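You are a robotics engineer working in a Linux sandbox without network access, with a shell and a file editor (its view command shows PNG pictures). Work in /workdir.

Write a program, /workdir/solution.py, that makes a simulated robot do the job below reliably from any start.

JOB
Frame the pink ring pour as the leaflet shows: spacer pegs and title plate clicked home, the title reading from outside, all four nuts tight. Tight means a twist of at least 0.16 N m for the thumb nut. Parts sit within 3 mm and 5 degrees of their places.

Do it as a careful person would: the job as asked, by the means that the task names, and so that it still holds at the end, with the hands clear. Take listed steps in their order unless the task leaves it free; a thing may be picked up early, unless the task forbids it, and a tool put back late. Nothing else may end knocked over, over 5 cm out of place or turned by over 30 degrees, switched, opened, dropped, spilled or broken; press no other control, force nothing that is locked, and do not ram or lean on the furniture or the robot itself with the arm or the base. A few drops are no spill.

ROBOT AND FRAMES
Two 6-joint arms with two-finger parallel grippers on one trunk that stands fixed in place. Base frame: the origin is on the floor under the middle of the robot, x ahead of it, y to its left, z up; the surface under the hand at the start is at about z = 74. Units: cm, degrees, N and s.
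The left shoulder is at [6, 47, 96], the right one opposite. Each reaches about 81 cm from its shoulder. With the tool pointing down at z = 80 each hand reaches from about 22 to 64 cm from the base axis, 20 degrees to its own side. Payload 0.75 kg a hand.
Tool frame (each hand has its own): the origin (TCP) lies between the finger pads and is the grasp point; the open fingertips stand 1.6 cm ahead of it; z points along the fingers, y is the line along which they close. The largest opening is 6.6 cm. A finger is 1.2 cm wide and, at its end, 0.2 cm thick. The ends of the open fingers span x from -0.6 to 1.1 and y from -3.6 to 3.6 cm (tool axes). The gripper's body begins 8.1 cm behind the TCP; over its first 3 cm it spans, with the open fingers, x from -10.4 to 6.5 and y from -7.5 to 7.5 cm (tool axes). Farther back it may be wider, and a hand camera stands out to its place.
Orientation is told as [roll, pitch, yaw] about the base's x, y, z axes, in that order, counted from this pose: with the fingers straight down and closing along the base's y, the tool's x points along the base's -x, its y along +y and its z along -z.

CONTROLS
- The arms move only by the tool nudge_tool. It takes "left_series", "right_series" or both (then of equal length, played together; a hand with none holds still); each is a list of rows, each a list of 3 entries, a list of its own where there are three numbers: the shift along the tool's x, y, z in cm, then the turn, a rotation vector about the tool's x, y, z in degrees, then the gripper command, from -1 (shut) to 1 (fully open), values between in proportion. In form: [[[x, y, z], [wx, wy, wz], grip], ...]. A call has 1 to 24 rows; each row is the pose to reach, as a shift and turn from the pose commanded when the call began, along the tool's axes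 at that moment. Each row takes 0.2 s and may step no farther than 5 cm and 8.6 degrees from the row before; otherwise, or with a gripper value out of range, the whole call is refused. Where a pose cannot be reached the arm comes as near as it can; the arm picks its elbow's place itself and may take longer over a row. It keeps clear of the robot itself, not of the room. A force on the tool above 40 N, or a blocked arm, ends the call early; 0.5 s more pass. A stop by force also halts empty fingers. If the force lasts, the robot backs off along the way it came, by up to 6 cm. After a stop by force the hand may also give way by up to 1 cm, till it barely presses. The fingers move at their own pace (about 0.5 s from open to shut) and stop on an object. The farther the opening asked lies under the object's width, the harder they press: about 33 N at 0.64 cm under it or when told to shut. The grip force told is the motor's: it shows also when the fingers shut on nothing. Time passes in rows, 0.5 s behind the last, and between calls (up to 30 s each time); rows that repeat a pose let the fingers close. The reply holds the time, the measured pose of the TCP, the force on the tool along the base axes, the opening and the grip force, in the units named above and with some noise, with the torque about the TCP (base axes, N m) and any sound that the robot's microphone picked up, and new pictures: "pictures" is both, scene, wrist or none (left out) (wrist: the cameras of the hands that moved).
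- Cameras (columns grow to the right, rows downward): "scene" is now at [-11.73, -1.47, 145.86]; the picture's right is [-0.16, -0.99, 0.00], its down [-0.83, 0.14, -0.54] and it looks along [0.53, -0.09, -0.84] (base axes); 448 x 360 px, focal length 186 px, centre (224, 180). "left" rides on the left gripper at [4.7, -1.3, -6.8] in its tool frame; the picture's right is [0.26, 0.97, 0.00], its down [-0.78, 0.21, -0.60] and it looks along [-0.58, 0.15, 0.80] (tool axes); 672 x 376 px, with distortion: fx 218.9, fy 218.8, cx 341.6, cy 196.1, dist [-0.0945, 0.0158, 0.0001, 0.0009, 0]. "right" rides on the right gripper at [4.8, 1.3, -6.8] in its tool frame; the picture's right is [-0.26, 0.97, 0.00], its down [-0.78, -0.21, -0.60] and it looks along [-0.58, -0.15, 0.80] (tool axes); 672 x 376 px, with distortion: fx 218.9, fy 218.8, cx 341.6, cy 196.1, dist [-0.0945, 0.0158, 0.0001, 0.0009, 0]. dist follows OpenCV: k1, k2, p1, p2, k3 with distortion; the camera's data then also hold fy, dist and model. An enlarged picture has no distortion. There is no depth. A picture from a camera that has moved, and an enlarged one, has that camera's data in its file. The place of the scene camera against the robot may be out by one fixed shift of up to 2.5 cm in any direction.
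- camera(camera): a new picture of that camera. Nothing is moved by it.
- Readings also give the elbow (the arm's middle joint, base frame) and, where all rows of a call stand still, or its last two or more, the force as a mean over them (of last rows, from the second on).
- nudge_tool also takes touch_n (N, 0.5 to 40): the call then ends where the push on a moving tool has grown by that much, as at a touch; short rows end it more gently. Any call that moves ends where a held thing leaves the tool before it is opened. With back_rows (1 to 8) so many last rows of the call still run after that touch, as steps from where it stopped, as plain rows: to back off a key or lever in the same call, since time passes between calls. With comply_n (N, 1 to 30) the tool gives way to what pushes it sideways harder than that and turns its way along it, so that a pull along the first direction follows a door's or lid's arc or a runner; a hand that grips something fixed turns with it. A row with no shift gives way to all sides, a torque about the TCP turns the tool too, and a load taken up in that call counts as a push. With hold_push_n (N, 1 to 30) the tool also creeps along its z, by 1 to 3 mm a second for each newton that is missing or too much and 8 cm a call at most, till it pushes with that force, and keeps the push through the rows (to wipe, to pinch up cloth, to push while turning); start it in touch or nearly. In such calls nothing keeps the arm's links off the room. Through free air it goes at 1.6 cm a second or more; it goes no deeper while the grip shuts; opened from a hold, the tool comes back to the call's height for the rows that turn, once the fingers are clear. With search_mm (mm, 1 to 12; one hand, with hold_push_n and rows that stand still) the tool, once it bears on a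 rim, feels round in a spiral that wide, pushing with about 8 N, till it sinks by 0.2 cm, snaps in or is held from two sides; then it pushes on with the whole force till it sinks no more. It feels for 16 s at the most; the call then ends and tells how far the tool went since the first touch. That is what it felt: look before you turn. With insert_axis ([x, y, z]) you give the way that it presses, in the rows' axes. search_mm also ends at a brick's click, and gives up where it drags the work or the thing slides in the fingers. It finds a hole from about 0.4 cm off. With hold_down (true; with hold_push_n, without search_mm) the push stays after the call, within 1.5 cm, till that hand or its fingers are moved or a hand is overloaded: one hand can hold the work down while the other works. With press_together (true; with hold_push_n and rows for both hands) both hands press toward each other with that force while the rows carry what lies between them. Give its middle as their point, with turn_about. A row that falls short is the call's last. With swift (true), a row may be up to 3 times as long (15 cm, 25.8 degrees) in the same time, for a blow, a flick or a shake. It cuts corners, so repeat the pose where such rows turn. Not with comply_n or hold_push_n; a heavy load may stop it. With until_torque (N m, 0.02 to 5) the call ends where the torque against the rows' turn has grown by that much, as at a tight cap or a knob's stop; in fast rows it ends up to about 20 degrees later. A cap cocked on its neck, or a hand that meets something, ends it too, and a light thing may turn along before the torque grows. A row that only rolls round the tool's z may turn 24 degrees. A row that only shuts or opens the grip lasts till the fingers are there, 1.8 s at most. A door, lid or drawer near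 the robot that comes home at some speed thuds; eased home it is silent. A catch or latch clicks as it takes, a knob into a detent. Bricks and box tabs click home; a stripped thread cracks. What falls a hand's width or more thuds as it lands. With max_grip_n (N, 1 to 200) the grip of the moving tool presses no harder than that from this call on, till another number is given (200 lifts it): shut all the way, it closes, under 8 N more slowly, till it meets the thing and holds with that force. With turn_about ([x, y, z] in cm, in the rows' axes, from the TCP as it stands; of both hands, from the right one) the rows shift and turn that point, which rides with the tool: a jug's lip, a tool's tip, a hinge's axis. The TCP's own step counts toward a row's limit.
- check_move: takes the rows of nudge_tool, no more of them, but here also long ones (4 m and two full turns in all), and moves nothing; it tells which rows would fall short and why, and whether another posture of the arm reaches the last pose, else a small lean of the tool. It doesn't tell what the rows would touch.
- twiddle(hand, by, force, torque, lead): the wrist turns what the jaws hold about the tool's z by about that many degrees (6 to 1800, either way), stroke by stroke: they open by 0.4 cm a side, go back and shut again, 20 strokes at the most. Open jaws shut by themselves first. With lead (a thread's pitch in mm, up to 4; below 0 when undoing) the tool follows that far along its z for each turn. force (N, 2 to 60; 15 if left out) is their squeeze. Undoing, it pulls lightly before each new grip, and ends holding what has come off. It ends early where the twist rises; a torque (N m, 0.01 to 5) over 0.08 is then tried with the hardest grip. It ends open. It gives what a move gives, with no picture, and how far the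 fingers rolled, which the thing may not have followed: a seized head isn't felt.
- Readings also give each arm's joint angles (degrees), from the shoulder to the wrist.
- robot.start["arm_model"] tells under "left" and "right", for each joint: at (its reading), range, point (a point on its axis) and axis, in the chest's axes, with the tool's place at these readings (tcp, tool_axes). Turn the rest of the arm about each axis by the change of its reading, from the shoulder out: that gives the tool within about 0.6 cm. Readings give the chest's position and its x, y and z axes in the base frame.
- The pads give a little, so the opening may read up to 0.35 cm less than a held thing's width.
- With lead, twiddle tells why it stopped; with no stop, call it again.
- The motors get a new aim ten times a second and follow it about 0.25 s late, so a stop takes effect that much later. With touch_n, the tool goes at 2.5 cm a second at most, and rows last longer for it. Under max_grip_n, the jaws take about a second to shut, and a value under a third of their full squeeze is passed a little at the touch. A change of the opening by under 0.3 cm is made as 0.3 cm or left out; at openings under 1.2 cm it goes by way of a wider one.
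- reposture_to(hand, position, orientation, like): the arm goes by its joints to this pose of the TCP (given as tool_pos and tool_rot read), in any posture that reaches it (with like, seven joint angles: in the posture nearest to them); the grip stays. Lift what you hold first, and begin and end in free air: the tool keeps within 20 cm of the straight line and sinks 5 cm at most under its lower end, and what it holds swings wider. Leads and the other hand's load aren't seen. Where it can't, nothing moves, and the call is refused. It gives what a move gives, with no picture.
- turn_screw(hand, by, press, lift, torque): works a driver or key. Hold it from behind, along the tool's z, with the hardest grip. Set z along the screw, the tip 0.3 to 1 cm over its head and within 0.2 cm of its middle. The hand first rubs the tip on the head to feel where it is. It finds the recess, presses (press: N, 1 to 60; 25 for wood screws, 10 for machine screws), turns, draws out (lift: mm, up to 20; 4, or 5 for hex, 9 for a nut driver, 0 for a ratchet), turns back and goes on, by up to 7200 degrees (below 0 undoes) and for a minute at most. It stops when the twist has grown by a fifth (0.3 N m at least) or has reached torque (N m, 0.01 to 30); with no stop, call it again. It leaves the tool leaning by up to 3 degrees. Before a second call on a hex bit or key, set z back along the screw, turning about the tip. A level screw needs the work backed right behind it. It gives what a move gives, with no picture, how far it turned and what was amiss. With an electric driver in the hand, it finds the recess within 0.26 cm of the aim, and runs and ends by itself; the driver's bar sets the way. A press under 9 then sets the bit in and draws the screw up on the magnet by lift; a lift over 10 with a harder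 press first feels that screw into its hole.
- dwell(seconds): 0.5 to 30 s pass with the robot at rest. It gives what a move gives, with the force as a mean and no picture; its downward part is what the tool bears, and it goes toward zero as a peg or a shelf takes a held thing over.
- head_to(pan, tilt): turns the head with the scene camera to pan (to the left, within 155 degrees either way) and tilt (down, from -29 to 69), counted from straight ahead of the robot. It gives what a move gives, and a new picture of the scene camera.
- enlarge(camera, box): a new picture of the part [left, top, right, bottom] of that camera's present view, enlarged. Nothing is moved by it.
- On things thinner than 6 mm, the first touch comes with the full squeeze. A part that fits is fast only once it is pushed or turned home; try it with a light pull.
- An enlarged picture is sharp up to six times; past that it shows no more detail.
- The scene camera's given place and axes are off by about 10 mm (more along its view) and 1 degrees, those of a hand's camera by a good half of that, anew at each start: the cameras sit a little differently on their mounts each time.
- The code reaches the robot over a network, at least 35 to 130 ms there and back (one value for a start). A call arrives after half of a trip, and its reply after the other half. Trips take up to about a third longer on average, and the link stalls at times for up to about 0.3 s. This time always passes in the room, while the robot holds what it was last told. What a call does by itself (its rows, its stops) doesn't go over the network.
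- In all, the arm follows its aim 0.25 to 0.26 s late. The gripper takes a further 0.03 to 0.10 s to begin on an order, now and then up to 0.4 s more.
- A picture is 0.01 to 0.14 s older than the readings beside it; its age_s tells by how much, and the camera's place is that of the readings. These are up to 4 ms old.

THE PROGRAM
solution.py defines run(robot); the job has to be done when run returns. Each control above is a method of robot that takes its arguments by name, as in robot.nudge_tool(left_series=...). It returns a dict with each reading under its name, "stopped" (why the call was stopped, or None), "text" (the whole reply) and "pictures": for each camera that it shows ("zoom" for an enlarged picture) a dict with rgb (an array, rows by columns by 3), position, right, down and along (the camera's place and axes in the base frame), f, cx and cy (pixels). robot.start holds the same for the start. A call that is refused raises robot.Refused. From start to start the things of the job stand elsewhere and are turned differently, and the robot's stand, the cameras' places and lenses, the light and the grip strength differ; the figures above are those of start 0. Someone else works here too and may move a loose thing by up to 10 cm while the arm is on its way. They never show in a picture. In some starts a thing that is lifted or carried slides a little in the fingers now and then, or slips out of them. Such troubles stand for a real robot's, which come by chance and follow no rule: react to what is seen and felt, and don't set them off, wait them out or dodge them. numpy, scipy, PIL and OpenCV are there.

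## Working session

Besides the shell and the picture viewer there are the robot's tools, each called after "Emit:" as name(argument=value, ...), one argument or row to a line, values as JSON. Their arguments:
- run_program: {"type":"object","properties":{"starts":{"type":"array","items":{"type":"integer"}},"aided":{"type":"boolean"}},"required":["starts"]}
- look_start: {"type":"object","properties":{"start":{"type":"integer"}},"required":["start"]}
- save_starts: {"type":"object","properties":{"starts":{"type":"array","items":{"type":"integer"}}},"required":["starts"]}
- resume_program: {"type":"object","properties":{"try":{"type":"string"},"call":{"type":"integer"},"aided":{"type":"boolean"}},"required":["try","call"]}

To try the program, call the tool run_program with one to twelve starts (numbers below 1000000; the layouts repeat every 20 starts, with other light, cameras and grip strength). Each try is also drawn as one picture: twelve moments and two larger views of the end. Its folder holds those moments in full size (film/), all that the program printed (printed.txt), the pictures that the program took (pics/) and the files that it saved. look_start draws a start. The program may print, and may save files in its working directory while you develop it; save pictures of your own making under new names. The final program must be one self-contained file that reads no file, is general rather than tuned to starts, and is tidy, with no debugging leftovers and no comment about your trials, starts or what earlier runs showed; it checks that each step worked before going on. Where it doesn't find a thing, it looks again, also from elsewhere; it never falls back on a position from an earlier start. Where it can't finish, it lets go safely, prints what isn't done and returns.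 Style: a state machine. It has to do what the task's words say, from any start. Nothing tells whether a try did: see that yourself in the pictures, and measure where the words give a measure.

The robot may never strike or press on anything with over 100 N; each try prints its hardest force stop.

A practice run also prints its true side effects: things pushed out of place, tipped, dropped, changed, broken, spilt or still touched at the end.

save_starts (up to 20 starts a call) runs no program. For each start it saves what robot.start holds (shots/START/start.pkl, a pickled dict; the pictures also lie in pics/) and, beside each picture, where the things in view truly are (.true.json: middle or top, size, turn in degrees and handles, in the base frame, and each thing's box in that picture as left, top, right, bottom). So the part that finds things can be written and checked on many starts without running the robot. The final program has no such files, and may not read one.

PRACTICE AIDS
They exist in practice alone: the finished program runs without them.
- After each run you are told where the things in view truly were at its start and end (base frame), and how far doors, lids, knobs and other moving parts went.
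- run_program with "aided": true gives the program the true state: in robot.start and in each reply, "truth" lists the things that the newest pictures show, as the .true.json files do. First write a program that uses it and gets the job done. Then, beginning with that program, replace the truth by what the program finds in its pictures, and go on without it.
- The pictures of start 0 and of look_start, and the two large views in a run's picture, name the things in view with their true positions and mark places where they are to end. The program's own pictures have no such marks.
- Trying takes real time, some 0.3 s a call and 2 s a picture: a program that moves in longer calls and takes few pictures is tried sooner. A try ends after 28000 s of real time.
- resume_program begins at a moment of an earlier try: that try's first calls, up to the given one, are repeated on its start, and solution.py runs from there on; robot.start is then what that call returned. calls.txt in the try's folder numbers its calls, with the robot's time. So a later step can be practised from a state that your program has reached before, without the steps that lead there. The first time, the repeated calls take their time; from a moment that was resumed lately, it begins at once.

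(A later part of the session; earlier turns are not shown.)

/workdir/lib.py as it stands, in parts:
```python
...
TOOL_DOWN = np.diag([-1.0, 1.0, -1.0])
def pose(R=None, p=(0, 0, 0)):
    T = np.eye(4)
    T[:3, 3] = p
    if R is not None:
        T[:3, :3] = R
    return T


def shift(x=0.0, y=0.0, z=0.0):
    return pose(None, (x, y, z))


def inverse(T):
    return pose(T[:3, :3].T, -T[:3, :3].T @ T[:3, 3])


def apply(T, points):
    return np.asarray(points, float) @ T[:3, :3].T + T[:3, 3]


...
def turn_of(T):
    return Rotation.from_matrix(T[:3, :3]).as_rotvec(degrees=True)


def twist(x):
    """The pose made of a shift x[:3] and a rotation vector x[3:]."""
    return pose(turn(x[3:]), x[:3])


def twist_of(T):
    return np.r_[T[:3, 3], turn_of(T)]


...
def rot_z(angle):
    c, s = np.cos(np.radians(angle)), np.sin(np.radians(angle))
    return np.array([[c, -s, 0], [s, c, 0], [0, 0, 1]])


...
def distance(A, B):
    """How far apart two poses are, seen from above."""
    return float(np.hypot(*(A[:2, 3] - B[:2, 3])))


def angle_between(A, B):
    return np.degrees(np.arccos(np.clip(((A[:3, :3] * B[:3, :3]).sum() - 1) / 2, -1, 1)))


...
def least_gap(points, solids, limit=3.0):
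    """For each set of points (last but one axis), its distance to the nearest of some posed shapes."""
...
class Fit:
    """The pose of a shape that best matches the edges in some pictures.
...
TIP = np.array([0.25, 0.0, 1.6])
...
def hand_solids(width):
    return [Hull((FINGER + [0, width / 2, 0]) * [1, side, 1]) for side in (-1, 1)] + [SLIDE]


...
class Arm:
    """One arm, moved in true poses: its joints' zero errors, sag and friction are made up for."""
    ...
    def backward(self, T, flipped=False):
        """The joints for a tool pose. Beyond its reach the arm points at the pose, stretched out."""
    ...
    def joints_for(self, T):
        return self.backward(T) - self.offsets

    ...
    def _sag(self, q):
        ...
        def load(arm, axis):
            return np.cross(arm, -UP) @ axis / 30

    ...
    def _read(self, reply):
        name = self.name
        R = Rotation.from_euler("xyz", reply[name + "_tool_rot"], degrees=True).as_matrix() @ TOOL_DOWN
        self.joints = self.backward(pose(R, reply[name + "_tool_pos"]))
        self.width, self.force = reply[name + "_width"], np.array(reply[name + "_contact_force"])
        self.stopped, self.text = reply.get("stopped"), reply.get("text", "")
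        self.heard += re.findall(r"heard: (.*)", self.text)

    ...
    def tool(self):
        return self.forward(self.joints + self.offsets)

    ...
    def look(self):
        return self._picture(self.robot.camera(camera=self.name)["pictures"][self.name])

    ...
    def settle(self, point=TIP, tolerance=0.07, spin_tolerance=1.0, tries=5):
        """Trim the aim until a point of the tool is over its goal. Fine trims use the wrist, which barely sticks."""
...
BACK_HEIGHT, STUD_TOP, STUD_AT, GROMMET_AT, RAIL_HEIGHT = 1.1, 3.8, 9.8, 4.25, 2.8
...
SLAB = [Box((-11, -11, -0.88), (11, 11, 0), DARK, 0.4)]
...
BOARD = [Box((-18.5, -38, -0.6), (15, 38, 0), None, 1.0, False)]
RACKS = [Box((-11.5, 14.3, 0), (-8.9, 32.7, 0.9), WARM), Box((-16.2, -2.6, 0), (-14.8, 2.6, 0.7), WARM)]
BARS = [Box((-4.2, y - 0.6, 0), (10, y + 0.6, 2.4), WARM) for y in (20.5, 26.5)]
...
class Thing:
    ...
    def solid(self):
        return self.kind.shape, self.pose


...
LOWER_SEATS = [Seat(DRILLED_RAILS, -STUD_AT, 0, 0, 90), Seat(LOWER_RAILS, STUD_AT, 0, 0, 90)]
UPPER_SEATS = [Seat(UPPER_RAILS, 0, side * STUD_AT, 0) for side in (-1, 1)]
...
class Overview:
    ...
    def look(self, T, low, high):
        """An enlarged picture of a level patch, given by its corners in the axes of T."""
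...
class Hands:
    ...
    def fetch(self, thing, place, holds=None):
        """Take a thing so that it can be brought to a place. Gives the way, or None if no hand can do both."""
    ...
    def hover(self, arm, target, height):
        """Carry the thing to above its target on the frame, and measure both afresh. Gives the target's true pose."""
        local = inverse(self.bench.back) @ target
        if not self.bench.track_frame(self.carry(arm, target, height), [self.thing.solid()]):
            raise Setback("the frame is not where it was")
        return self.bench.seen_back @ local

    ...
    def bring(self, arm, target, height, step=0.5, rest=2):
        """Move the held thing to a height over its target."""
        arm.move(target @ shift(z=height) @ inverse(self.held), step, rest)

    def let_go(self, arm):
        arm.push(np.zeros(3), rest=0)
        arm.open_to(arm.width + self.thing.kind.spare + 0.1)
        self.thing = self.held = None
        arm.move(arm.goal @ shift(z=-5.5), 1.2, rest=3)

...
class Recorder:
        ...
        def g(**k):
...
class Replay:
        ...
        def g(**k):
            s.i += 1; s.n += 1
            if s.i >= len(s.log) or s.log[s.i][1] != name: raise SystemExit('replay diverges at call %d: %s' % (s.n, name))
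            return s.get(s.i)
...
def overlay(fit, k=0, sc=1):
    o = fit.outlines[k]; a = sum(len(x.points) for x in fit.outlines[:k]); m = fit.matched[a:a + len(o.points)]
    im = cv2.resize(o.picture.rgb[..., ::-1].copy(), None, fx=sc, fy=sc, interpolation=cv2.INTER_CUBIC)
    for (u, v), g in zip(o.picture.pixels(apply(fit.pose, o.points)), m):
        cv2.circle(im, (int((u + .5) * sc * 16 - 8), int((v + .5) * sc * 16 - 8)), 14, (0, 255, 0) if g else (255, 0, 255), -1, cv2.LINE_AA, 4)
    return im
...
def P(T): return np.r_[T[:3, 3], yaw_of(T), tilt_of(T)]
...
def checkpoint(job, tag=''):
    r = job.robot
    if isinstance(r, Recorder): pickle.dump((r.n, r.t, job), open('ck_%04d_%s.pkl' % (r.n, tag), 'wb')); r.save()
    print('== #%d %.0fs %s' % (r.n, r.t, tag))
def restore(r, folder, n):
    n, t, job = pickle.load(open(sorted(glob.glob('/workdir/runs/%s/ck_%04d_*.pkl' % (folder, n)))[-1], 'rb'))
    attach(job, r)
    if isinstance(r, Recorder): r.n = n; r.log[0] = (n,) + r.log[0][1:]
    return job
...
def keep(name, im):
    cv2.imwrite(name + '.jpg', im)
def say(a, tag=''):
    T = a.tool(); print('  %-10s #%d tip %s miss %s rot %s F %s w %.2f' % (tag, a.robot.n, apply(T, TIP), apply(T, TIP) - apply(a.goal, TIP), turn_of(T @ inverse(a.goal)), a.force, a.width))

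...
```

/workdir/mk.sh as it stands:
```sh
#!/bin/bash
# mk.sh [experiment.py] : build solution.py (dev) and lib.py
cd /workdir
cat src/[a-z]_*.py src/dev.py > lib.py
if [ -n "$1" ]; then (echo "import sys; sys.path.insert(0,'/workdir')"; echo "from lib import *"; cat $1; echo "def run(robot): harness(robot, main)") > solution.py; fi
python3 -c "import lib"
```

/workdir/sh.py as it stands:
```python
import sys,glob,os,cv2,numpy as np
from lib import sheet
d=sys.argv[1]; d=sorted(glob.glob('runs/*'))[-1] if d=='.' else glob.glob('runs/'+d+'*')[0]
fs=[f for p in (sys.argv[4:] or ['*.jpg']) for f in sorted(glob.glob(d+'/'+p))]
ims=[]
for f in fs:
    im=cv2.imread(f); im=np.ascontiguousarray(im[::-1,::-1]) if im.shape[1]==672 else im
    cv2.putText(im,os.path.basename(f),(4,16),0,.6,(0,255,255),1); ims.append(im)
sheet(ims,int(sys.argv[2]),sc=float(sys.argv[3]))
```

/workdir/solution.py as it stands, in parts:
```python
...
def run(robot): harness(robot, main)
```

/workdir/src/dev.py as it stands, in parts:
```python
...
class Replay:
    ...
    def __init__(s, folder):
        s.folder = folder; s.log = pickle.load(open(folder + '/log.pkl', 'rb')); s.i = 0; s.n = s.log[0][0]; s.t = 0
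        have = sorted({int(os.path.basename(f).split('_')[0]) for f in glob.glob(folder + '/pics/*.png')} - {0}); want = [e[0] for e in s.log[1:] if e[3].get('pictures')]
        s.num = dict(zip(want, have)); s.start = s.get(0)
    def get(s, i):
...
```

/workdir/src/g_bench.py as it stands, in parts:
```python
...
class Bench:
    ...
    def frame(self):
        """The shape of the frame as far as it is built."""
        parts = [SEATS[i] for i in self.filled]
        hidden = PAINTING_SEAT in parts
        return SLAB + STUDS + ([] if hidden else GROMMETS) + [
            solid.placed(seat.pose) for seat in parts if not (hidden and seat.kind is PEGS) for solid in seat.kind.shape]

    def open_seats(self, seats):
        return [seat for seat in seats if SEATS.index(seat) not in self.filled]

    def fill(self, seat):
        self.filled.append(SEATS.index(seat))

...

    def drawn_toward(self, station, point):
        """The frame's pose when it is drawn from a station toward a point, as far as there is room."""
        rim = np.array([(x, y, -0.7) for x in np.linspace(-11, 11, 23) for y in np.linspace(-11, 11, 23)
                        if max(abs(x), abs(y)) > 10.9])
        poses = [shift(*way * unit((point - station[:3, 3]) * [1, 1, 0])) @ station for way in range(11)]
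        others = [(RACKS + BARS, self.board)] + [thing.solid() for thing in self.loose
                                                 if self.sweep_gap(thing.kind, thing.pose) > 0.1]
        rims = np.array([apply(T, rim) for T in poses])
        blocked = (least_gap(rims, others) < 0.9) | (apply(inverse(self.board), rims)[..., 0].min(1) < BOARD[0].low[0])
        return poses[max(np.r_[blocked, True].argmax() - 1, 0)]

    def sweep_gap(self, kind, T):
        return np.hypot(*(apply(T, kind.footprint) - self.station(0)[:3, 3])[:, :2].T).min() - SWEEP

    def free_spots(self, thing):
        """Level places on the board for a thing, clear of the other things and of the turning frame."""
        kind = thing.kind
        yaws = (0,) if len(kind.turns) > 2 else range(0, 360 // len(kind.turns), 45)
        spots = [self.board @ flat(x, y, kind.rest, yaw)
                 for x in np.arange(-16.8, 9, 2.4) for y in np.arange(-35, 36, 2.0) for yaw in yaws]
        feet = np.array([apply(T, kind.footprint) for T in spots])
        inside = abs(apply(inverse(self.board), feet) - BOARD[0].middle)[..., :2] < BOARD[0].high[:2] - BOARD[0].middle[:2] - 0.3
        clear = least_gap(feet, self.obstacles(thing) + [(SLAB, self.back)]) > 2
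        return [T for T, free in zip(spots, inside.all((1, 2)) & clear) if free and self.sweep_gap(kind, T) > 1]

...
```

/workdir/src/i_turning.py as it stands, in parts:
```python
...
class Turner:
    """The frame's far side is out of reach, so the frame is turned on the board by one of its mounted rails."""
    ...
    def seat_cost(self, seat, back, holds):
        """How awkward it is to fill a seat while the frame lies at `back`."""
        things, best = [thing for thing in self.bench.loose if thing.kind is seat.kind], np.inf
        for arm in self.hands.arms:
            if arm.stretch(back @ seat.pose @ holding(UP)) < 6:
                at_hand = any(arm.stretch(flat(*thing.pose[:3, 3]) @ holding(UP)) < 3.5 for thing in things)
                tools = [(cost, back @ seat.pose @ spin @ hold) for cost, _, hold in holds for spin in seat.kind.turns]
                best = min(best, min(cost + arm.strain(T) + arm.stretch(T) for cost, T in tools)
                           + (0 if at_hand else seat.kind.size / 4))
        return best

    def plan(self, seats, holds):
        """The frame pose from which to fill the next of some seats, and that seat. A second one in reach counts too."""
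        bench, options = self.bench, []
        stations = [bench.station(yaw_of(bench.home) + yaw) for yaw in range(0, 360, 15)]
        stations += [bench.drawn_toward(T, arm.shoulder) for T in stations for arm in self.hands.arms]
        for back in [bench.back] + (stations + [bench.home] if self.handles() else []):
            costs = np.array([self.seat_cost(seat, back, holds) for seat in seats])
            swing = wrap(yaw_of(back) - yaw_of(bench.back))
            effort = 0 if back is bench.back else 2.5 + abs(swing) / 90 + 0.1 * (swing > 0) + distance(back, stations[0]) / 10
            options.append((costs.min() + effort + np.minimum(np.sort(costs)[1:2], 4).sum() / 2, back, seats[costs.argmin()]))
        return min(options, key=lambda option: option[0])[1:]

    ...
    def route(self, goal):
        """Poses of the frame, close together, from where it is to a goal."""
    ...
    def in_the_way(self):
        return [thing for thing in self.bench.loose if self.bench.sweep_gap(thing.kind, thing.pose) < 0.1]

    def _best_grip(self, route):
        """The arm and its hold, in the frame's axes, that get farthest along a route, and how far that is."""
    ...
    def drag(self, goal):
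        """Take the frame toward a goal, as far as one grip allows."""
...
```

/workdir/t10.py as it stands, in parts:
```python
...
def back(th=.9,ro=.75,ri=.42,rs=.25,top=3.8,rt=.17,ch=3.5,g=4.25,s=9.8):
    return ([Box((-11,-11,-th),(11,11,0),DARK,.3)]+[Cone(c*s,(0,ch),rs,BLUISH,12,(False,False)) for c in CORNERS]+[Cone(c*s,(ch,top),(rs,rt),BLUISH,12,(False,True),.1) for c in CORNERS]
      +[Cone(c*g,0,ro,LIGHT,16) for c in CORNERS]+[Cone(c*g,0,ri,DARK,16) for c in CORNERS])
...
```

```bash
cd /workdir; python3 - <<'E'
p='src/g_bench.py'; s=open(p).read()
a=s.index("    def drawn_toward"); b=s.index("    def sweep_gap")
s=s[:a]+'''    def drawn_out(self, station, azimuth, farthest):
        """The frame's pose when it is drawn from a station in some direction, as far as there is room."""
        rim = np.array([(x, y, -0.7) for x in np.linspace(-11, 11, 23) for y in np.linspace(-11, 11, 23)
                        if max(abs(x), abs(y)) > 10.9])
        poses = [shift(*rot_z(azimuth) @ [way, 0, 0]) @ station for way in range(farthest + 1)]
        others = [(RACKS + BARS, self.board)] + [thing.solid() for thing in self.loose
                                                 if self.sweep_gap(thing.kind, thing.pose) > 0.1]
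        rims = np.array([apply(T, rim) for T in poses])
        blocked = (least_gap(rims, others) < 0.9) | (apply(inverse(self.board), rims)[..., 0].min(1) < BOARD[0].low[0])
        return poses[max(np.r_[blocked, True].argmax() - 1, 0)]

'''+s[b:]
s=s.replace("np.arange(-35, 36, 2.0)","np.arange(-35, 36, 1.5)").replace("[(SLAB, self.back)]) > 2","[(SLAB, self.back)]) > 1.3")
open(p,'w').write(s)
p='src/i_turning.py'; s=open(p).read()
s=s.replace('''        stations += [bench.drawn_toward(T, arm.shoulder) for T in stations for arm in self.hands.arms]
''','''        stations += [bench.drawn_out(T, *way) for T in stations for way in ((130, 8), (-130, 8), (-100, 14))]
''')
s=s.replace("(0 if at_hand else seat.kind.size / 4))","(0 if at_hand else 4 + seat.kind.size / 8))")
open(p,'w').write(s)
E
./mk.sh; python3 an4.py
cat > x1.py <<'E'
def rail(job,seat,tag):
    b,h=job.bench,job.hands
    thing=min([t for t in b.loose if t.kind is seat.kind],key=lambda t:-t.pose[1,3])
    way=h.fetch(thing,b.back@seat.pose); a=way.arm; print('way',way.cost,a.name,twist_of(inverse(thing.pose)@way.pick@shift(*TIP)),h.fit.quality); say(a,'taken')
    top=STUD_TOP-seat.kind.shape[1].low[2]; local=inverse(b.back)@way.target
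    h0=h.held; S=h.hover(a,way.target,top+.8); print('inhand',twist_of(inverse(h0)@h.held),h.fit.quality,b.fit.quality,'frame',twist_of(inverse(b.back)@b.seen_back)); keep(tag+'b',overlay(h.fit))
    def ends(S,T): return (apply(inverse(S)@T,[(-9.8,0,0),(9.8,0,0)])-[(-9.8,0,0),(9.8,0,0)]).ravel()
    def head():
        o=job.overview.look(b.back,(-13,-13),(16,13)); o.blockers=[(hand_solids(a.width),a.tool())]
        f=Fit([o],thing.kind.shape,a.tool()@h.held,(1,1,.1,1,1,3),(12,8,5,3,2)); g=Fit([o],b.frame(),b.back,(1,1,.05,.3,.3,2),others=[(thing.kind.shape,f.pose)])
        print('   head',ends(g.pose@local,f.pose),f.quality,g.quality); return f
    def wrist():
        w=a.look(); f=Fit([w],thing.kind.shape,w.tool@h.held,(.3,.3,.3,5,5,3),(8,5,3,2)); g=Fit([w],b.frame(),b.back,(1,1,.1,.3,.3,2),others=[(thing.kind.shape,f.pose)])
        print('   wrist',ends(g.pose@local,f.pose),f.quality,g.quality,'arm',ends(S,a.tool()@h.held)); return f
    h.bring(a,S,top+.45); a.settle(apply(h.held,(0,0,0)),0.05,0.25); say(a,'settled'); wrist(); keep(tag+'d',overlay(head()))
    checkpoint(job,tag+'hover')
    h.bring(a,S,top-1.0,.25); say(a,'engaged'); wrist()
    h.bring(a,S,-.2,.4); say(a,'down'); keep(tag+'e',overlay(wrist()))
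    h.let_go(a); b.fill(seat)
    w=a.look(); f=Fit([w],thing.kind.shape,S,(.3,.3,.3,3,3,3)); print('seated',ends(S,f.pose),f.quality)
    checkpoint(job,tag)
def go(job,goal):
    b=job.bench; tu=Turner(job.hands)
    for k in range(4):
        if distance(b.back,goal)<1.2 and angle_between(b.back,goal)<6: break
        r=tu.route(goal); a,g,n=tu._best_grip(r); print('drag',a.name,n,len(r),apply(g,TIP),P(r[n-1]))
        tu.drag(goal); print('  ->',P(b.back),b.fit.quality)
def main(robot):
    job=restore(robot,'027_start8',254); b,h=job.bench,job.hands; tu=Turner(h)
    for i,group in enumerate((LOWER_SEATS,UPPER_SEATS,UPPER_SEATS)):
        seats=b.open_seats(group); back,seat=tu.plan(seats,seats[0].kind.holds); print(P(back),[t.kind.name for t in tu.in_the_way()])
        go(job,back); checkpoint(job,'turned')
        rail(job,seat,'r%d'%(i+2))
E
./mk.sh x1.py
```

```text
(46.8, -11) r>-90(1,1) [lower r r 1.8] [upper r r 1.8] r>180(1,1) [upper r r 1.8] [thumb n r 2.6] r>180(-2,-3) [thumb n r 3.2] [thumb n r 4.5] r>59(1,1) [thumb n r 4.1] [title p r 1.8] r>0(0,0) 9s
(45.8, 10.3) l>-90(-2,-3) [lower r r 5.4] [upper r r 4.5] l>180(-0,-8) [upper r r 3.8] [thumb n l 3.4] [thumb n r 2.6] l>59(-1,-12) [thumb n r 2.7] [thumb n r 3.7] l>14(1,1) [title p l 0.8] l>0(0,0) 9s
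(46.8, -6) r>-74(1,1) l>-90(1,-3) [lower r r 1.9] [upper r r 1.8] r>-165(-1,-2) [upper r r 2.0] [thumb n r 2.5] [thumb n r 3.7] r>52(1,1) r>45(1,1) [thumb n r 3.8] [thumb n r 4.1] [title p r 2.9] r>0(0,0) 9s
(51.1, -10.6) r>-77(1,1) r>-89(1,1) l>-105(0,-0) [lower r r 2.2] [upper r r 2.1] r>-165(-1,-2) [upper r r 2.1] [thumb n r 2.6] [thumb n r 3.1] r>68(1,1) r>45(1,1) [thumb n r 3.6] [thumb n r 3.9] [title p r 2.4] r>0(0,0) 8s
(51.8, 4) l>-90(-2,-3) [lower r r 5.2] [upper r r 3.7] l>180(1,-0) l>180(-0,-8) [upper r r 3.9] [thumb n r 2.7] [thumb n relay 4.8] l>113(1,1) l>14(-1,-2) [thumb n relay 4.2] [thumb n r 3.2] [title p l 3.2] l>0(0,0) 10s
(46.8, 4) l>-90(-2,-3) [lower r r 3.5] [upper r r 3.0] l>180(-0,-8) [upper r r 2.4] [thumb n r 2.5] l>75(1,1) l>59(-1,-12) [thumb n r 2.7] [thumb n r 3.2] r>-31(1,1) l>-75(-1,-2) [thumb n r 3.6] [title p l 4.0] l>0(0,0) 9s
(51.8, 9) l>-90(-2,-3) [lower r r 7.1] [upper r r 5.5] l>180(-0,-8) [upper r r 5.4] [thumb n l 4.4] [thumb n r 2.9] l>71(1,1) l>59(-1,-12) [thumb n r 2.7] [thumb n r 4.2] l>29(-1,4) [title p l 4.1] l>0(0,0) 8s
(51.8, 0) l>-62(1,1) l>-90(-2,-3) [lower r r 4.0] [upper r r 2.9] l>-144(1,1) l>180(-0,-8) [upper r r 3.0] [thumb n r 2.6] r>121(1,1) r>59(-1,-12) [thumb n r 2.7] [thumb n r 3.4] r>52(1,1) l>-43(1,1) l>-75(-1,-2) [thumb n r 3.4] [title p l 6.6] l>-15(1,1) l>0(0,0) 8s
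```

Emit:
resume_program(
  try="027_start8",
  call=254,
)

```text
start 8: the program ran to its end; ended at 670 s after 218 calls; force stops 0; side effects: none; picture: runs/028_start8/film.png
truly, at the start (base frame, cm): frame back middle [46.8, 4.0, 77.0], turned -90.0 degrees; pink ring pour middle [49.7, 27.5, 77.9], turned -90.0 degrees; drilled rail middle [48.8, -23.2, 76.0], turned -180.0 degrees; plain rail middle [48.8, -12.0, 76.0], turned -180.0 degrees; plain rail middle [48.8, -17.6, 76.0], turned -180.0 degrees; plain rail middle [48.8, -28.8, 76.0], turned -180.0 degrees; spacer peg middle [38.8, 40.3, 75.9], turned 105.0 degrees; spacer peg middle [29.3, 35.3, 75.9], turned -41.0 degrees; spacer peg middle [33.0, 42.8, 75.3], turned 115.0 degrees; spacer peg middle [32.2, 28.5, 75.9], turned -66.0 degrees; thumb nut middle [31.4, -6.6, 75.2], turned -82.0 degrees; thumb nut middle [40.1, -35.0, 74.9], turned 0.0 degrees; thumb nut middle [30.7, -34.9, 74.9], turned 126.0 degrees; thumb nut middle [29.5, -26.8, 75.2], turned 148.0 degrees; title plate middle [31.3, 11.2, 75.1], turned 88.0 degrees; framing work board middle [45.0, 4.0, 75.5], turned -90.0 degrees
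truly, at the end (base frame, cm): frame back middle [46.7, 2.3, 77.0], turned 95.0 degrees; pink ring pour middle [46.6, 2.3, 77.4], turned 95.0 degrees; drilled rail middle [56.5, 3.2, 77.1], turned 95.0 degrees; plain rail middle [36.9, 1.4, 77.1], turned 96.0 degrees; plain rail middle [45.8, 12.1, 77.1], turned -175.0 degrees; plain rail middle [47.5, -7.5, 77.9], turned -175.0 degrees; thumb nut middle [31.4, -6.6, 75.2], turned -82.0 degrees; thumb nut middle [40.1, -35.0, 74.9], turned 0.0 degrees; title plate middle [31.3, 11.2, 75.1], turned 88.0 degrees; framing work board middle [45.0, 4.0, 75.5], turned -90.0 degrees; leaflet middle [77.2, 7.5, 87.3], turned -80.0 degrees
```

```bash
cd /workdir; cat $(ls -d runs/* | tail -1)/out.txt; python3 sh.py . 3 0.75
```

```text
[ 45.01   1.23  75.65 -90.13   0.  ] ['title plate']
drag left 34 34 [-9.8   2.5   1.85] [ 45.01   1.23  75.65 -90.13   0.  ]
  -> [ 46.7    2.27  75.65 -86.93   0.  ] 0.8690228690228691
drag left 3 3 [-9.8  -2.5   1.85] [ 45.01   1.23  75.65 -90.13   0.  ]
  -> [ 46.4    2.26  75.65 -87.24   0.  ] 0.838006230529595
drag left 3 3 [-9.8  -2.5   1.85] [ 45.01   1.23  75.65 -90.13   0.  ]
  -> [ 46.39   2.19  75.65 -86.97   0.  ] 0.9411764705882353
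drag left 3 3 [-9.8  -2.5   1.85] [ 45.01   1.23  75.65 -90.13   0.  ]
  -> [ 46.37   2.27  75.65 -87.21   0.  ] 0.8666666666666667
== #326 465s turned
way 3.641330564387541 right [ -2.5    0.     1.85   0.   180.     0.  ] 0.831081081081081
  taken      #334 tip [ 46.27 -12.49  77.83] miss [ 0.08 -0.04 -0.25] rot [-0.37 -0.06 -0.05] F [ 0.   0.7 -4.4] w 2.32
inhand [-0.07  0.02  0.22  1.11  1.08  0.39] 0.9655172413793104 0.981651376146789 frame [ 0.    0.    0.02 -0.22  0.13  0.  ]
  settled    #342 tip [44.55 -7.87 81.13] miss [ 0.09 -0.05 -0.34] rot [-0.27 -0.63  0.16] F [2.  1.9 0.8] w 2.32
   wrist [ 0.15 -0.14  3.86  0.15  0.15  4.03] 0.9655172413793104 0.9213483146067416 arm [ 0.1  -0.08  3.83  0.1  -0.03  4.04]
   head [ 0.31 -0.29  3.67  0.31 -0.05  3.95] 0.9139072847682119 0.8671641791044776
== #344 490s r2hover
  engaged    #345 tip [44.6  -7.68 80.76] miss [0.14 0.13 0.75] rot [-0.05 -0.92  0.28] F [ 0.7 -0.1 11.3] w 2.30
   wrist [0.14 0.06 3.58 0.14 0.2  3.63] 0.9649122807017544 0.9213483146067416 arm [0.17 0.09 3.43 0.17 0.19 3.74]
  down       #347 tip [45.05 -7.6  79.4 ] miss [0.6  0.21 2.38] rot [ 0.61 -1.78 -0.11] F [-4.9 -6.1 23.9] w 2.32
   wrist [ 0.89 -0.    2.33  0.89  0.02  2.39] 0.45 0.8481012658227848 arm [0.65 0.21 1.95 0.64 0.17 2.57]
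seated [-0.    0.04 -0.07 -0.    0.03  0.  ] 0.9461538461538461
== #352 499s r2
[ 46.36   2.09  75.65 -86.58   0.  ] ['title plate']
== #352 499s turned
way 2.9193444478798702 right [ -2.5   -0.     1.85   0.   180.     0.  ] 0.9015151515151515
  taken      #366 tip [ 46.34 -17.94  77.92] miss [ 0.24  0.1  -0.18] rot [ 0.54 -0.48 -0.12] F [-0.8 -0.5 -4.2] w 2.32
inhand [-0.02  0.06  0.15  2.7   0.82  0.35] 0.8888888888888888 0.7949790794979079 frame [ 0.    0.    0.08 -0.02  0.47  0.  ]
  settled    #374 tip [36.59 -1.1  79.53] miss [-0.15 -0.2  -0.47] rot [-0.26 -0.27  0.19] F [ 2.5  3.1 -3.7] w 2.32
   wrist [-0.24  0.14  2.29 -0.25  0.28  2.44] 0.9047619047619048 0.7426160337552743 arm [-0.2   0.13  2.39 -0.2   0.19  2.3 ]
   head [-0.25 -0.01  2.14 -0.25  0.2   2.48] 0.8661417322834646 0.6306429548563611
== #376 530s r3hover
  engaged    #377 tip [36.73 -0.92 78.46] miss [-0.01 -0.04 -0.09] rot [-0.04 -0.45  0.12] F [-0.5 -0.8  1.3] w 2.32
   wrist [-0.08  0.    1.04 -0.08  0.04  1.41] 0.9523809523809523 0.7713004484304933 arm [-0.04 -0.01  1.29 -0.04  0.03  1.27]
  down       #379 tip [36.72 -0.86 77.15] miss [-0.02  0.01  0.17] rot [-0.03 -0.44  0.07] F [-0.7  0.5  7. ] w 2.30
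   wrist [-0.03 -0.05 -0.16 -0.03 -0.04 -0.02] 0.9516129032258065 0.8034682080924855 arm [ 0.01 -0.   -0.02  0.01  0.02 -0.04]
seated [ 0.04 -0.04 -0.03  0.04 -0.07  0.01] 0.875
== #384 538s r3
[ 44.37   0.46  75.65 179.87   0.  ] ['title plate']
drag left 38 38 [-2.5  -9.8   1.85] [ 44.37   0.46  75.65 179.87   0.  ]
  -> [  47.05    2.11   75.65 -174.86    0.  ] 0.7448186528497409
drag left 5 5 [ 2.5  -9.8   1.85] [ 44.37   0.46  75.65 179.87   0.  ]
  -> [  46.58    2.09   75.65 -175.14    0.  ] 0.8629213483146068
drag left 4 4 [ 2.5  -9.8   1.85] [ 44.37   0.46  75.65 179.87   0.  ]
  -> [  46.57    2.04   75.65 -175.25    0.  ] 0.883177570093458
drag left 4 4 [ 2.5  -9.8   1.85] [ 44.37   0.46  75.65 179.87   0.  ]
  -> [  46.61    2.03   75.65 -174.97    0.  ] 0.8559077809798271
== #442 631s turned
way 2.7399963156917133 right [ -2.5   -0.     1.85   0.   180.     0.  ] 0.9083969465648855
  taken      #454 tip [ 46.52 -29.18  77.99] miss [ 0.39  0.08 -0.07] rot [ 0.43 -0.8  -0.12] F [ 1.2  0.3 -4.8] w 2.32
inhand [-0.06  0.03  0.09  2.68  0.65  0.33] 0.95 0.7213114754098361 frame [ 0.    0.    0.01  0.04 -0.13  0.  ]
  settled    #462 tip [45.13 -8.05 80.25] miss [0.01 0.   0.27] rot [-0.2  -0.2  -0.13] F [ 3.4  3.  -3.8] w 2.32
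   wrist [ 0.03  0.02  3.09  0.03 -0.01  3.11] 0.9833333333333333 0.7043478260869566 arm [ 0.02  0.01  3.07  0.02 -0.03  3.13]
   head [ 0.16 -0.04  2.99  0.16 -0.05  3.04] 0.8648648648648649 0.9276693455797933
== #464 662s r4hover
  engaged    #465 tip [45.02 -8.12 79.24] miss [-0.1  -0.06  0.71] rot [-0.08 -0.28  0.04] F [-3.4 -5.4  5.8] w 2.32
   wrist [-0.07 -0.05  2.11 -0.07 -0.    2.14] 0.9666666666666667 0.7403846153846154 arm [-0.1  -0.06  2.04 -0.1  -0.05  2.14]
  down       #467 tip [45.07 -8.03 77.99] miss [-0.04  0.03  1.03] rot [-0.16 -0.38  0.08] F [-3.2 -4.2  8.5] w 2.32
   wrist [-0.09 -0.03  1.37 -0.13  0.09  0.16] 1.0 0.676056338028169 arm [-0.03  0.01  0.79 -0.03  0.04  0.91]
seated [-0.05  0.04  1.32 -0.09  0.05  0.  ] 0.9308176100628931
== #472 670s r4
```

```bash
cd /workdir; cat > an5.py <<'E'
from lib import *
exec(open('runs/028_start8/solution.py').read().split('from lib import *')[1].split('def run(')[0])
import lib,builtins
keep=lambda *a:None
old=Arm.send; pr=print
def send(a,aims,**k):
    r=old(a,aims,**k); T=a.tool()
    if a.robot.n in range(256,276) or a.robot.n in range(334,348) or a.robot.n in range(366,378) or a.robot.n in range(454,467) or a.robot.n in range(392,400):
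        pr('#%d n=%d miss %s rot %s qerr %s play %s trim %s F %s'%(a.robot.n,len(aims),apply(T,TIP)-apply(a.goal,TIP),turn_of(T@inverse(a.goal)).round(1),(a.joints-a.joints_for(a.goal)).round(1),a.play.round(0),a.trim.round(1),a.force.round(0)))
    return r
Arm.send=send
print=lambda *a,**k:None
lib.print=print
main(Replay('runs/028_start8'))
E
python3 an5.py 2>&1 | sed 's/  */ /g; s/\[ /[/g; s/ \]/]/g'
```

```text
#256 n=19 miss [-0.03 0.06 0.01] rot [0.2 0.1 -0.3] qerr [0. 0. -0. -0.1 0.2 -0.3] play [1. 1. 1. -1. -1. -1.] trim [0. 0. 0. 0. 0. 0.] F [-2. 2. 1.]
Traceback (most recent call last):
 File "/workdir/an5.py", line 14, in <module>
 main(Replay('runs/028_start8'))
 ~~~~^^^^^^^^^^^^^^^^^^^^^^^^^^^
 File "<string>", line 33, in main
 File "<string>", line 28, in go
 File "/workdir/lib.py", line 1402, in drag
 self._track(arm)
 ~~~~~~~~~~~^^^^^
 File "/workdir/lib.py", line 1392, in _track
 if not self.bench.track_frame(arm.look(), yaws=yaws):
 ~~~~~~~~^^
 File "/workdir/lib.py", line 547, in look
 return self._picture(self.robot.camera(camera=self.name)["pictures"][self.name])
 ~~~~~~~~~~~~~~~~~~~~~~~~~~~~~~~~~~~~~~~~~~~~~~~^^^^^^^^^^^
KeyError: 'left'
```

```bash
cd /workdir; ls runs/028_start8/pics | grep png | head -5; sed -i 's/s.num = dict(zip(want, have))/s.num = dict(zip(want[::-1], have[::-1]))/' src/dev.py; ./mk.sh; python3 an5.py 2>&1 | sed 's/  */ /g; s/\[ /[/g; s/ \]/]/g'
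```

```text
298_right.png
301_left.png
318_left.png
322_left.png
336_left.png
#256 n=19 miss [-0.03 0.06 0.01] rot [0.2 0.1 -0.3] qerr [0. 0. -0. -0.1 0.2 -0.3] play [1. 1. 1. -1. -1. -1.] trim [0. 0. 0. 0. 0. 0.] F [-2. 2. 1.]
#258 n=4 miss [-0.1 -0.12 0.18] rot [0. 0.1 -0.5] qerr [0.2 -0.1 -0.3 0. 0.4 -0.4] play [0. 1. 1. 0. -1. -1.] trim [0. 0. 0. 0. 0. 0.] F [-1. -0. 2.]
#259 n=3 miss [-0.15 0.03 0.] rot [0.1 0.1 -0.5] qerr [0.1 -0.1 0.1 0. 0.1 -0.4] play [-1. 1. 1. 0. 1. -1.] trim [-0.1 0. 0. -0. 0.1 0.] F [1. -1. 2.]
#260 n=3 miss [-0.02 -0. -0.05] rot [-0. -0.2 0.5] qerr [0.1 -0.1 0.3 -0.2 -0.4 0.6] play [-1. 1. 1. -1. -1. 1.] trim [-0.1 0. 0. -0.3 -0.2 0.6] F [0. -1. 2.]
#261 n=6 miss [0.11 0. 0.18] rot [-0.2 -0.5 0.7] qerr [-0. -0.4 0.3 -0.3 -0.4 0.8] play [-1. 1. 1. -1. -1. 1.] trim [-0.1 0. 0. -0.3 -0.2 0.6] F [-0. -0. 2.]
#262 n=3 miss [-0.05 0.07 -0.24] rot [0.1 0. -0.] qerr [0. 0.1 0.3 -0. -0.3 0.] play [-1. 1. 1. 1. -1. -1.] trim [-0.1 0.3 0. -0. -0.3 -0.1] F [-2. 1. 1.]
#263 n=3 miss [-0.09 0.1 -0.34] rot [0.2 0.2 -0.] qerr [-0. 0.3 0.2 0.1 -0.2 -0.] play [-1. 1. 1. 1. -1. -1.] trim [-0.1 0.3 0. -0. -0.5 -0.1] F [-4. 4. 2.]
#264 n=3 miss [-0.04 -0.02 -0.27] rot [-0.2 0. -0.2] qerr [-0. 0.2 0.3 0.2 -0.6 -0.3] play [-1. -1. 1. 1. -1. -1.] trim [-0.1 0.1 0. -0. -0.6 -0.1] F [2. -5. -4.]
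#265 n=3 miss [0.06 -0.04 -0.19] rot [-0.3 -0.2 -0.5] qerr [-0.1 0.1 0.3 0.1 -0.7 -0.6] play [-1. -1. 1. -1. -1. -1.] trim [-0.1 0.1 0. -0.2 -0.6 -0.1] F [4. -7. -3.]
#266 n=3 miss [0.08 0.06 -0.15] rot [-0.1 -0.3 -0.4] qerr [-0.1 -0. 0.4 -0.2 -0.6 -0.4] play [-1. -1. 1. 1. 1. -1.] trim [-0.1 0.1 0. -0.1 -0.4 -0.1] F [4. -6. -4.]
#267 n=2 miss [-0.02 0. -0.12] rot [-0.2 -0.1 -0.2] qerr [-0. -0.1 0.4 0.1 -0.6 -0.3] play [-1. -1. 1. 1. 1. -1.] trim [-0.1 0.1 0. -0.1 -0.4 -0.1] F [3. -4. 0.]
#269 n=37 miss [1.16 1.13 0.03] rot [0.2 -0.7 1.3] qerr [-1.4 0. -0.1 -0.6 -0.3 0.1] play [1. -1. 1. 0. -1. 1.] trim [-0.1 0.1 0. -0.1 -0.4 -0.1] F [3. 2. -2.]
#270 n=4 miss [0.12 -0. -0.05] rot [-0.1 -0.2 -0.] qerr [-0.1 0.1 -0.1 -0.1 -0.2 -0.1] play [-1. 1. -1. 0. 1. -1.] trim [-0.1 0.1 0. -0.1 -0.4 -0.1] F [-7. 7. 1.]
#271 n=2 miss [0.31 -0.07 0.1] rot [-0.2 -0.5 -0.1] qerr [-0.1 0.1 -0.5 -0.2 -0.1 -0.2] play [-1. 1. -1. 0. 1. -1.] trim [-0.1 0.1 0. -0.1 -0.4 -0.1] F [-7. 6. 2.]
#272 n=9 miss [0.23 -0.09 -0.04] rot [-0.3 -0.4 -0.2] qerr [-0.1 0.1 -0.1 -0. -0.5 -0.3] play [-1. -1. -1. 0. 1. -1.] trim [-0.1 0.1 0. -0.1 -0.4 -0.1] F [3. -4. -3.]
#275 n=32 miss [0.19 0.09 0.08] rot [0. 0. -0.] qerr [-0.2 0.1 -0.4 -0. 0.3 -0.2] play [1. 1. 1. -1. -1. 1.] trim [0. 0. 0. 0. 0. 0.] F [-0. 1. 2.]
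#334 n=3 miss [0.08 -0.04 -0.25] rot [-0.4 -0.1 -0.1] qerr [0. 0.5 -0.4 -0.3 0.1 0.2] play [-0. -1. -1. -1. 1. -0.] trim [0. 0. 0. -0.2 -0.1 0.] F [0. 1. -4.]
#335 n=10 miss [-0.15 -0.06 -0.1] rot [-0.1 0.1 -0.1] qerr [0.1 -0.2 0.5 0. -0.2 0.1] play [1. 1. 1. 1. -1. -1.] trim [0. 0. 0. 0. 0. 0.] F [0. 0. 1.]
#337 n=4 miss [0.03 -0.13 -0.19] rot [0.1 0.2 -0.2] qerr [-0.2 0. 0.3 0.2 -0.3 -0.1] play [1. 1. 1. -1. -1. 1.] trim [0. 0. 0. 0. 0. 0.] F [1. -1. 2.]
#338 n=3 miss [0. -0.13 -0.22] rot [-0.1 0.1 0.] qerr [-0.1 0.1 0.3 -0. -0.2 -0.1] play [1. 1. 1. -1. -1. 1.] trim [0.2 0. 0. -0.2 -0.2 0.] F [-1. -1. 1.]
#339 n=3 miss [-0.08 0.05 -0.27] rot [0. -0.1 -0.1] qerr [0.1 0.1 0.4 -0.1 -0.6 0.2] play [1. 1. 1. 1. -1. 1.] trim [0.2 0. 0. 0. -0.4 0.] F [1. 2. -1.]
#340 n=3 miss [-0.09 0.05 -0.3] rot [0. -0.1 -0.1] qerr [0.1 0.1 0.5 -0.1 -0.6 0.2] play [1. 1. 1. -1. -1. 1.] trim [0.2 0. 0. -0.2 -0.4 0.] F [-2. -2. -0.]
#341 n=3 miss [-0.1 0.05 -0.31] rot [0. -0.1 -0.1] qerr [0.1 0.1 0.5 -0.1 -0.6 0.2] play [1. 1. 1. -1. -1. 1.] trim [0.2 0. 0. -0.4 -0.5 0.] F [-1. -1. 0.]
#342 n=3 miss [0.09 -0.05 -0.34] rot [-0.3 -0.6 0.2] qerr [0.2 0.1 0.5 -0.7 -0.9 0.2] play [1. 1. 1. -1. -1. 1.] trim [0.2 0. 0. -0.6 -0.5 0.] F [2. 2. 1.]
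#345 n=8 miss [0.14 0.13 0.75] rot [-0. -0.9 0.3] qerr [0.3 -0.7 -0.2 -0.7 0.3 0.2] play [1. 1. 1. -1. -1. 1.] trim [0.2 0. 0. -0.6 -0.5 0.] F [1. -0. 11.]
#347 n=10 miss [0.6 0.21 2.38] rot [0.6 -1.8 -0.1] qerr [0. -2.2 -0.5 -0.9 1. 0.4] play [1. 1. 1. -1. -1. 1.] trim [0.2 0. 0. -0.6 -0.5 0.] F [-5. -6. 24.]
#366 n=2 miss [0.24 0.1 -0.18] rot [0.5 -0.5 -0.1] qerr [-0.1 0.2 0.1 0.1 -1. -0.] play [-1. -1. -1. -0. 1. -0.] trim [-0.1 0. 0. 0.1 -0.7 0.] F [-1. -0. -4.]
#367 n=20 miss [-0.01 -0.02 0.03] rot [-0. 0.2 0.1] qerr [-0.1 0. -0.1 0.1 0.2 -0.2] play [1. 1. 1. 1. -1. -1.] trim [0. 0. 0. 0. 0. 0.] F [0. 0. 0.]
#369 n=3 miss [0.11 -0.21 -0.32] rot [-0.2 0.3 -0.3] qerr [-0.3 0.3 0.1 0.2 -0. -0.] play [1. -1. 1. -1. -1. 1.] trim [0. 0. 0. 0. 0. 0.] F [6. 9. -3.]
#370 n=3 miss [-0.04 -0.13 -0.32] rot [-0.5 -0.2 0.2] qerr [0.1 0.2 0.2 -0.4 -0.2 0.1] play [1. -1. 1. -1. -1. 1.] trim [0.2 0. 0. -0.2 -0.3 0.] F [3. 2. -4.]
#371 n=3 miss [-0.02 0.02 -0.37] rot [0.1 -0.3 0.1] qerr [0.1 0.1 0.6 -0.2 -0.9 0.1] play [1. -1. 1. 1. -1. 1.] trim [0.2 0. 0. -0.1 -0.6 0.] F [4. 6. -3.]
#372 n=3 miss [-0.04 0.02 -0.35] rot [0.1 -0.3 0.1] qerr [0.1 0.1 0.6 -0.2 -0.9 0.1] play [1. -1. 1. -1. -1. 1.] trim [0.2 0. 0. -0.1 -0.5 0.] F [6. 9. -4.]
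#373 n=3 miss [0.12 0.26 0.53] rot [0.1 -0.3 0.] qerr [0.1 0. -1.1 -0.2 0.8 0.1] play [1. -1. -1. -1. 1. 1.] trim [0.2 0. -0.5 -0.2 0.2 0.] F [-2. -2. -3.]
#374 n=3 miss [-0.15 -0.2 -0.47] rot [-0.3 -0.3 0.2] qerr [0.2 -0.1 1.2 -0.4 -1. 0.1] play [1. -1. 1. -1. -1. 1.] trim [0.2 0. 0.4 -0.3 -0.5 0.] F [2. 3. -4.]
#377 n=8 miss [-0.01 -0.04 -0.09] rot [-0. -0.5 0.1] qerr [0.1 -0.2 0.6 -0.4 -0.6 0.2] play [1. 1. 1. -1. -1. 1.] trim [0.2 0. 0.4 -0.3 -0.5 0.] F [-0. -1. 1.]
#392 n=3 miss [-0.05 0.02 -0.29] rot [-0.2 0. -0.1] qerr [-0. 0. 0.5 0.2 -0.7 -0.2] play [-1. 1. 1. 1. -1. -1.] trim [-0.2 0. 0. 0.2 -1. 0.] F [-2. 4. 1.]
#393 n=3 miss [0.07 -0.15 -0.28] rot [-0.7 -0.4 -0.2] qerr [-0. -0. 0.6 0.1 -1.4 -0.2] play [-1. 1. 1. -1. -1. -1.] trim [-0.2 0. 0. 0.1 -1.1 0.] F [0. -1. 1.]
#394 n=6 miss [0.24 -0.29 0.42] rot [-1.1 -0.6 -0.2] qerr [-0.1 -0.6 0.3 0.2 -0.9 -0.3] play [-1. 1. 1. -1. -1. -1.] trim [-0.2 0. 0. 0.1 -1.1 0.] F [-2. 1. 6.]
#395 n=3 miss [-0.17 0.05 -0.33] rot [-0.2 0.3 -0.2] qerr [-0. 0. 0.6 0.4 -0.6 -0.4] play [-1. 1. 1. 1. 1. -1.] trim [-0.2 0.5 0. 0.2 -0.7 0.] F [-3. 2. 4.]
#396 n=3 miss [-0.05 -0.04 -0.25] rot [0.2 0.2 -0.3] qerr [0. 0.5 -0.4 0. 0.2 -0.3] play [-1. 1. -1. -1. 1. -1.] trim [-0.2 0.5 -0.5 -0.1 -0.1 0.] F [-7. 8. 1.]
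#397 n=2 miss [-0. -0.08 -0.23] rot [0.2 0.1 -0.4] qerr [0.1 0.5 -0.5 -0. 0.2 -0.3] play [-1. 1. -1. -1. 1. -1.] trim [-0.2 0.5 -0.5 -0.1 -0.1 0.] F [-5. 6. 1.]
#399 n=41 miss [1.64 1.89 -0.1] rot [0.7 -0.4 2.3] qerr [-2.3 0.3 -0.3 -0.9 0.2 0.4] play [1. -1. 0. -1. -1. 1.] trim [-0.2 0.5 -0.5 -0.1 -0.1 0.] F [0. 6. -3.]
#454 n=3 miss [0.39 0.08 -0.07] rot [0.4 -0.8 -0.1] qerr [-0.2 0.1 -0.1 0. -0.9 0.] play [-1. -1. -1. 0. 1. -1.] trim [-0.1 0. 0. 0.1 -0.9 0.] F [1. 0. -5.]
#455 n=16 miss [-0.12 -0.09 -0.14] rot [-0. 0.1 0.2] qerr [-0. -0.1 0.5 0.1 -0.3 -0.2] play [1. 1. 1. 1. -1. 1.] trim [0. 0. 0. 0. 0. 0.] F [0. -0. 1.]
#457 n=3 miss [0.1 -0.22 0.06] rot [0.2 0. -0.4] qerr [-0.3 -0.4 0.6 0.2 -0.3 0.1] play [1. 1. -1. -1. 1. 1.] trim [0. 0. 0. 0. 0. 0.] F [-6. -8. -0.]
#458 n=3 miss [-0.02 -0.04 -0.32] rot [-0. -0.1 0.] qerr [0. 0.1 0.5 -0.1 -0.6 0.] play [1. 1. -1. -1. -1. 1.] trim [0.3 0.3 0. -0.1 -0.4 0.] F [-7. -7. 0.]
#459 n=3 miss [0.11 0.07 -0.26] rot [0.1 -0.2 -0.] qerr [-0. 0.3 -0.1 -0.1 -0.4 0.] play [1. 1. -1. -1. -1. 1.] trim [0.3 0.3 0. -0.1 -0.5 0.] F [-6. -7. 0.]
#460 n=3 miss [0.04 0.07 -0.21] rot [-0. -0.1 -0.1] qerr [0. 0.3 -0.2 -0.1 -0.2 0.2] play [1. -1. -1. 1. 1. 1.] trim [0.3 0. 0. -0. -0. 0.] F [4. 4. -4.]
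#461 n=3 miss [0.04 0.09 0.19] rot [0.1 -0.3 -0.1] qerr [0.1 -0.2 -0.1 -0.1 -0. 0.2] play [1. -1. -1. 1. 1. 1.] trim [0.3 -0.2 0. -0.1 0.3 0.] F [6. 6. -3.]
#462 n=3 miss [0.01 0. 0.27] rot [-0.2 -0.2 -0.1] qerr [0.1 -0.2 -0.2 -0.3 0.4 0.3] play [1. -1. -1. -1. 1. 1.] trim [0.3 -0.2 0. -0.1 0.6 0.] F [3. 3. -4.]
#465 n=8 miss [-0.1 -0.06 0.71] rot [-0.1 -0.3 0.] qerr [0.1 -1. 0.5 -0.3 0.3 0.2] play [1. 1. 1. -1. -1. 1.] trim [0.3 -0.2 0. -0.1 0.6 0.] F [-3. -5. 6.]
```

```bash
cd /workdir; cat > an6.py <<'E'
from lib import *
def chain(folders):
    L=[]
    for f,upto in folders:
        log=pickle.load(open('runs/%s/log.pkl'%f,'rb')); L+=[e for e in (log[1:] if L else log) if e[0]<=upto]
    return L
logs=[chain([('023_start8',170),('024_start8',193),('025_start8',199),('026_start8',225),('027_start8',254),('028_start8',999)]),chain([('023_start2',999)]),chain([('023_start1',999)])]
class R: pass
D=[]
for log in logs:
    r=R(); r.start=log[0][3]
    for name in('left','right'):
        a=Arm(r,name); aim=None; seq=[]; t0=0
        for n,c,k,e in log:
            if 'refused' in e or name+'_tool_pos' not in e: continue
            t=e['time_s']
            if c=='reposture_to' and k['hand']==name:
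                aim=pose(Rotation.from_euler('xyz',k['orientation'],degrees=True).as_matrix()@TOOL_DOWN,k['position']); a._read(e); seq.append((a.backward(aim)[None],t,a.joints,False,n))
            elif c=='nudge_tool' and name+'_series' in k:
                if 'out of reach' in e['text'] or e['stopped']: break
                rows=k[name+'_series']; Ts=[aim@twist(np.r_[x[0],x[1]]) for x in rows]; aim=Ts[-1]; a._read(e)
                rest=len(rows)>2 and np.allclose(np.r_[rows[-1][0],rows[-1][1]],np.r_[rows[-3][0],rows[-3][1]],atol=1e-3)
                seq.append((np.array([a.backward(T) for T in Ts]),t,a.joints,rest,n))
            elif aim is not None and seq:
                a._read(e); seq.append((np.zeros((0,6)),t,a.joints,True,n))
        D.append((a,seq))
pickle.dump([(a.name,s) for a,s in D],open('sysid.pkl','wb'))
# creep while standing still: joints at successive readings with the same command
for a,seq in D[:2]:
    k=0
    for (Q0,t0,q0,_,n0),(Q1,t1,q1,_,n1) in zip(seq,seq[1:]):
        if len(Q0) and not len(Q1) and t1-t0>0.3:
            k+=1
            if k%3==0: print(a.name,n0,'dt %.1f'%(t1-t0),'e',(Q0[-1]-q0+a._sag(q0)).round(2),'moved',(q1-q0).round(2))
E
python3 an6.py | sed 's/  */ /g' | head -50
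```

```text
left 224 dt 4.2 e [-0.61 -0.23 0.28 0.14 -0.12 -0.51] moved [ 0. -0.06 0.09 -0. -0.04 0. ]
right 255 dt 4.6 e [-0. -0.45 0.84 0. -0.15 0.37] moved [-0.01 -0.01 0.06 -0.02 0.04 0.09]
```

```bash
cd /workdir; cat > an7.py <<'E'
from lib import *
D=pickle.load(open('sysid.pkl','rb'))
class R: pass
r=R(); r.start=pickle.load(open('runs/023_start8/log.pkl','rb'))[0][3]
import matplotlib; matplotlib.use('Agg'); import matplotlib.pyplot as plt
fig,ax=plt.subplots(4,6,figsize=(20,11))
for g,(name,seq) in enumerate(D[:4]):
    a=Arm(r,name); rows=[]
    for Q,t,q,rest,n in seq:
        if len(Q): rows.append((Q,q,rest,n))
    for j in range(6):
        # distance the command has gone since its last reversal
        c0=rows[0][0][-1,j]; s=c0; X=[];Y=[];C=[]
        for Q,q,rest,n in rows:
            for c in Q[:,j]: s=np.clip(s,c-1.5,c+1.5)
            if rest: X.append(Q[-1,j]-s); Y.append((Q[-1]-q+a._sag(q))[j]); C.append(q[2] if j<3 else q[j])
        ax[g,j].scatter(np.array(X)+np.random.randn(len(X))*.03,Y,c=C,s=10,cmap='jet'); ax[g,j].set_ylim(-1.8,1.8); ax[g,j].grid(); ax[g,j].set_title('%s j%d'%(name,j+1))
plt.tight_layout(); plt.savefig('v/a.png',dpi=80)
E
python3 an7.py
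```

```text
Traceback (most recent call last):
  File "/workdir/an7.py", line 5, in <module>
    import matplotlib; matplotlib.use('Agg'); import matplotlib.pyplot as plt
    ^^^^^^^^^^^^^^^^^
ModuleNotFoundError: No module named 'matplotlib'
```

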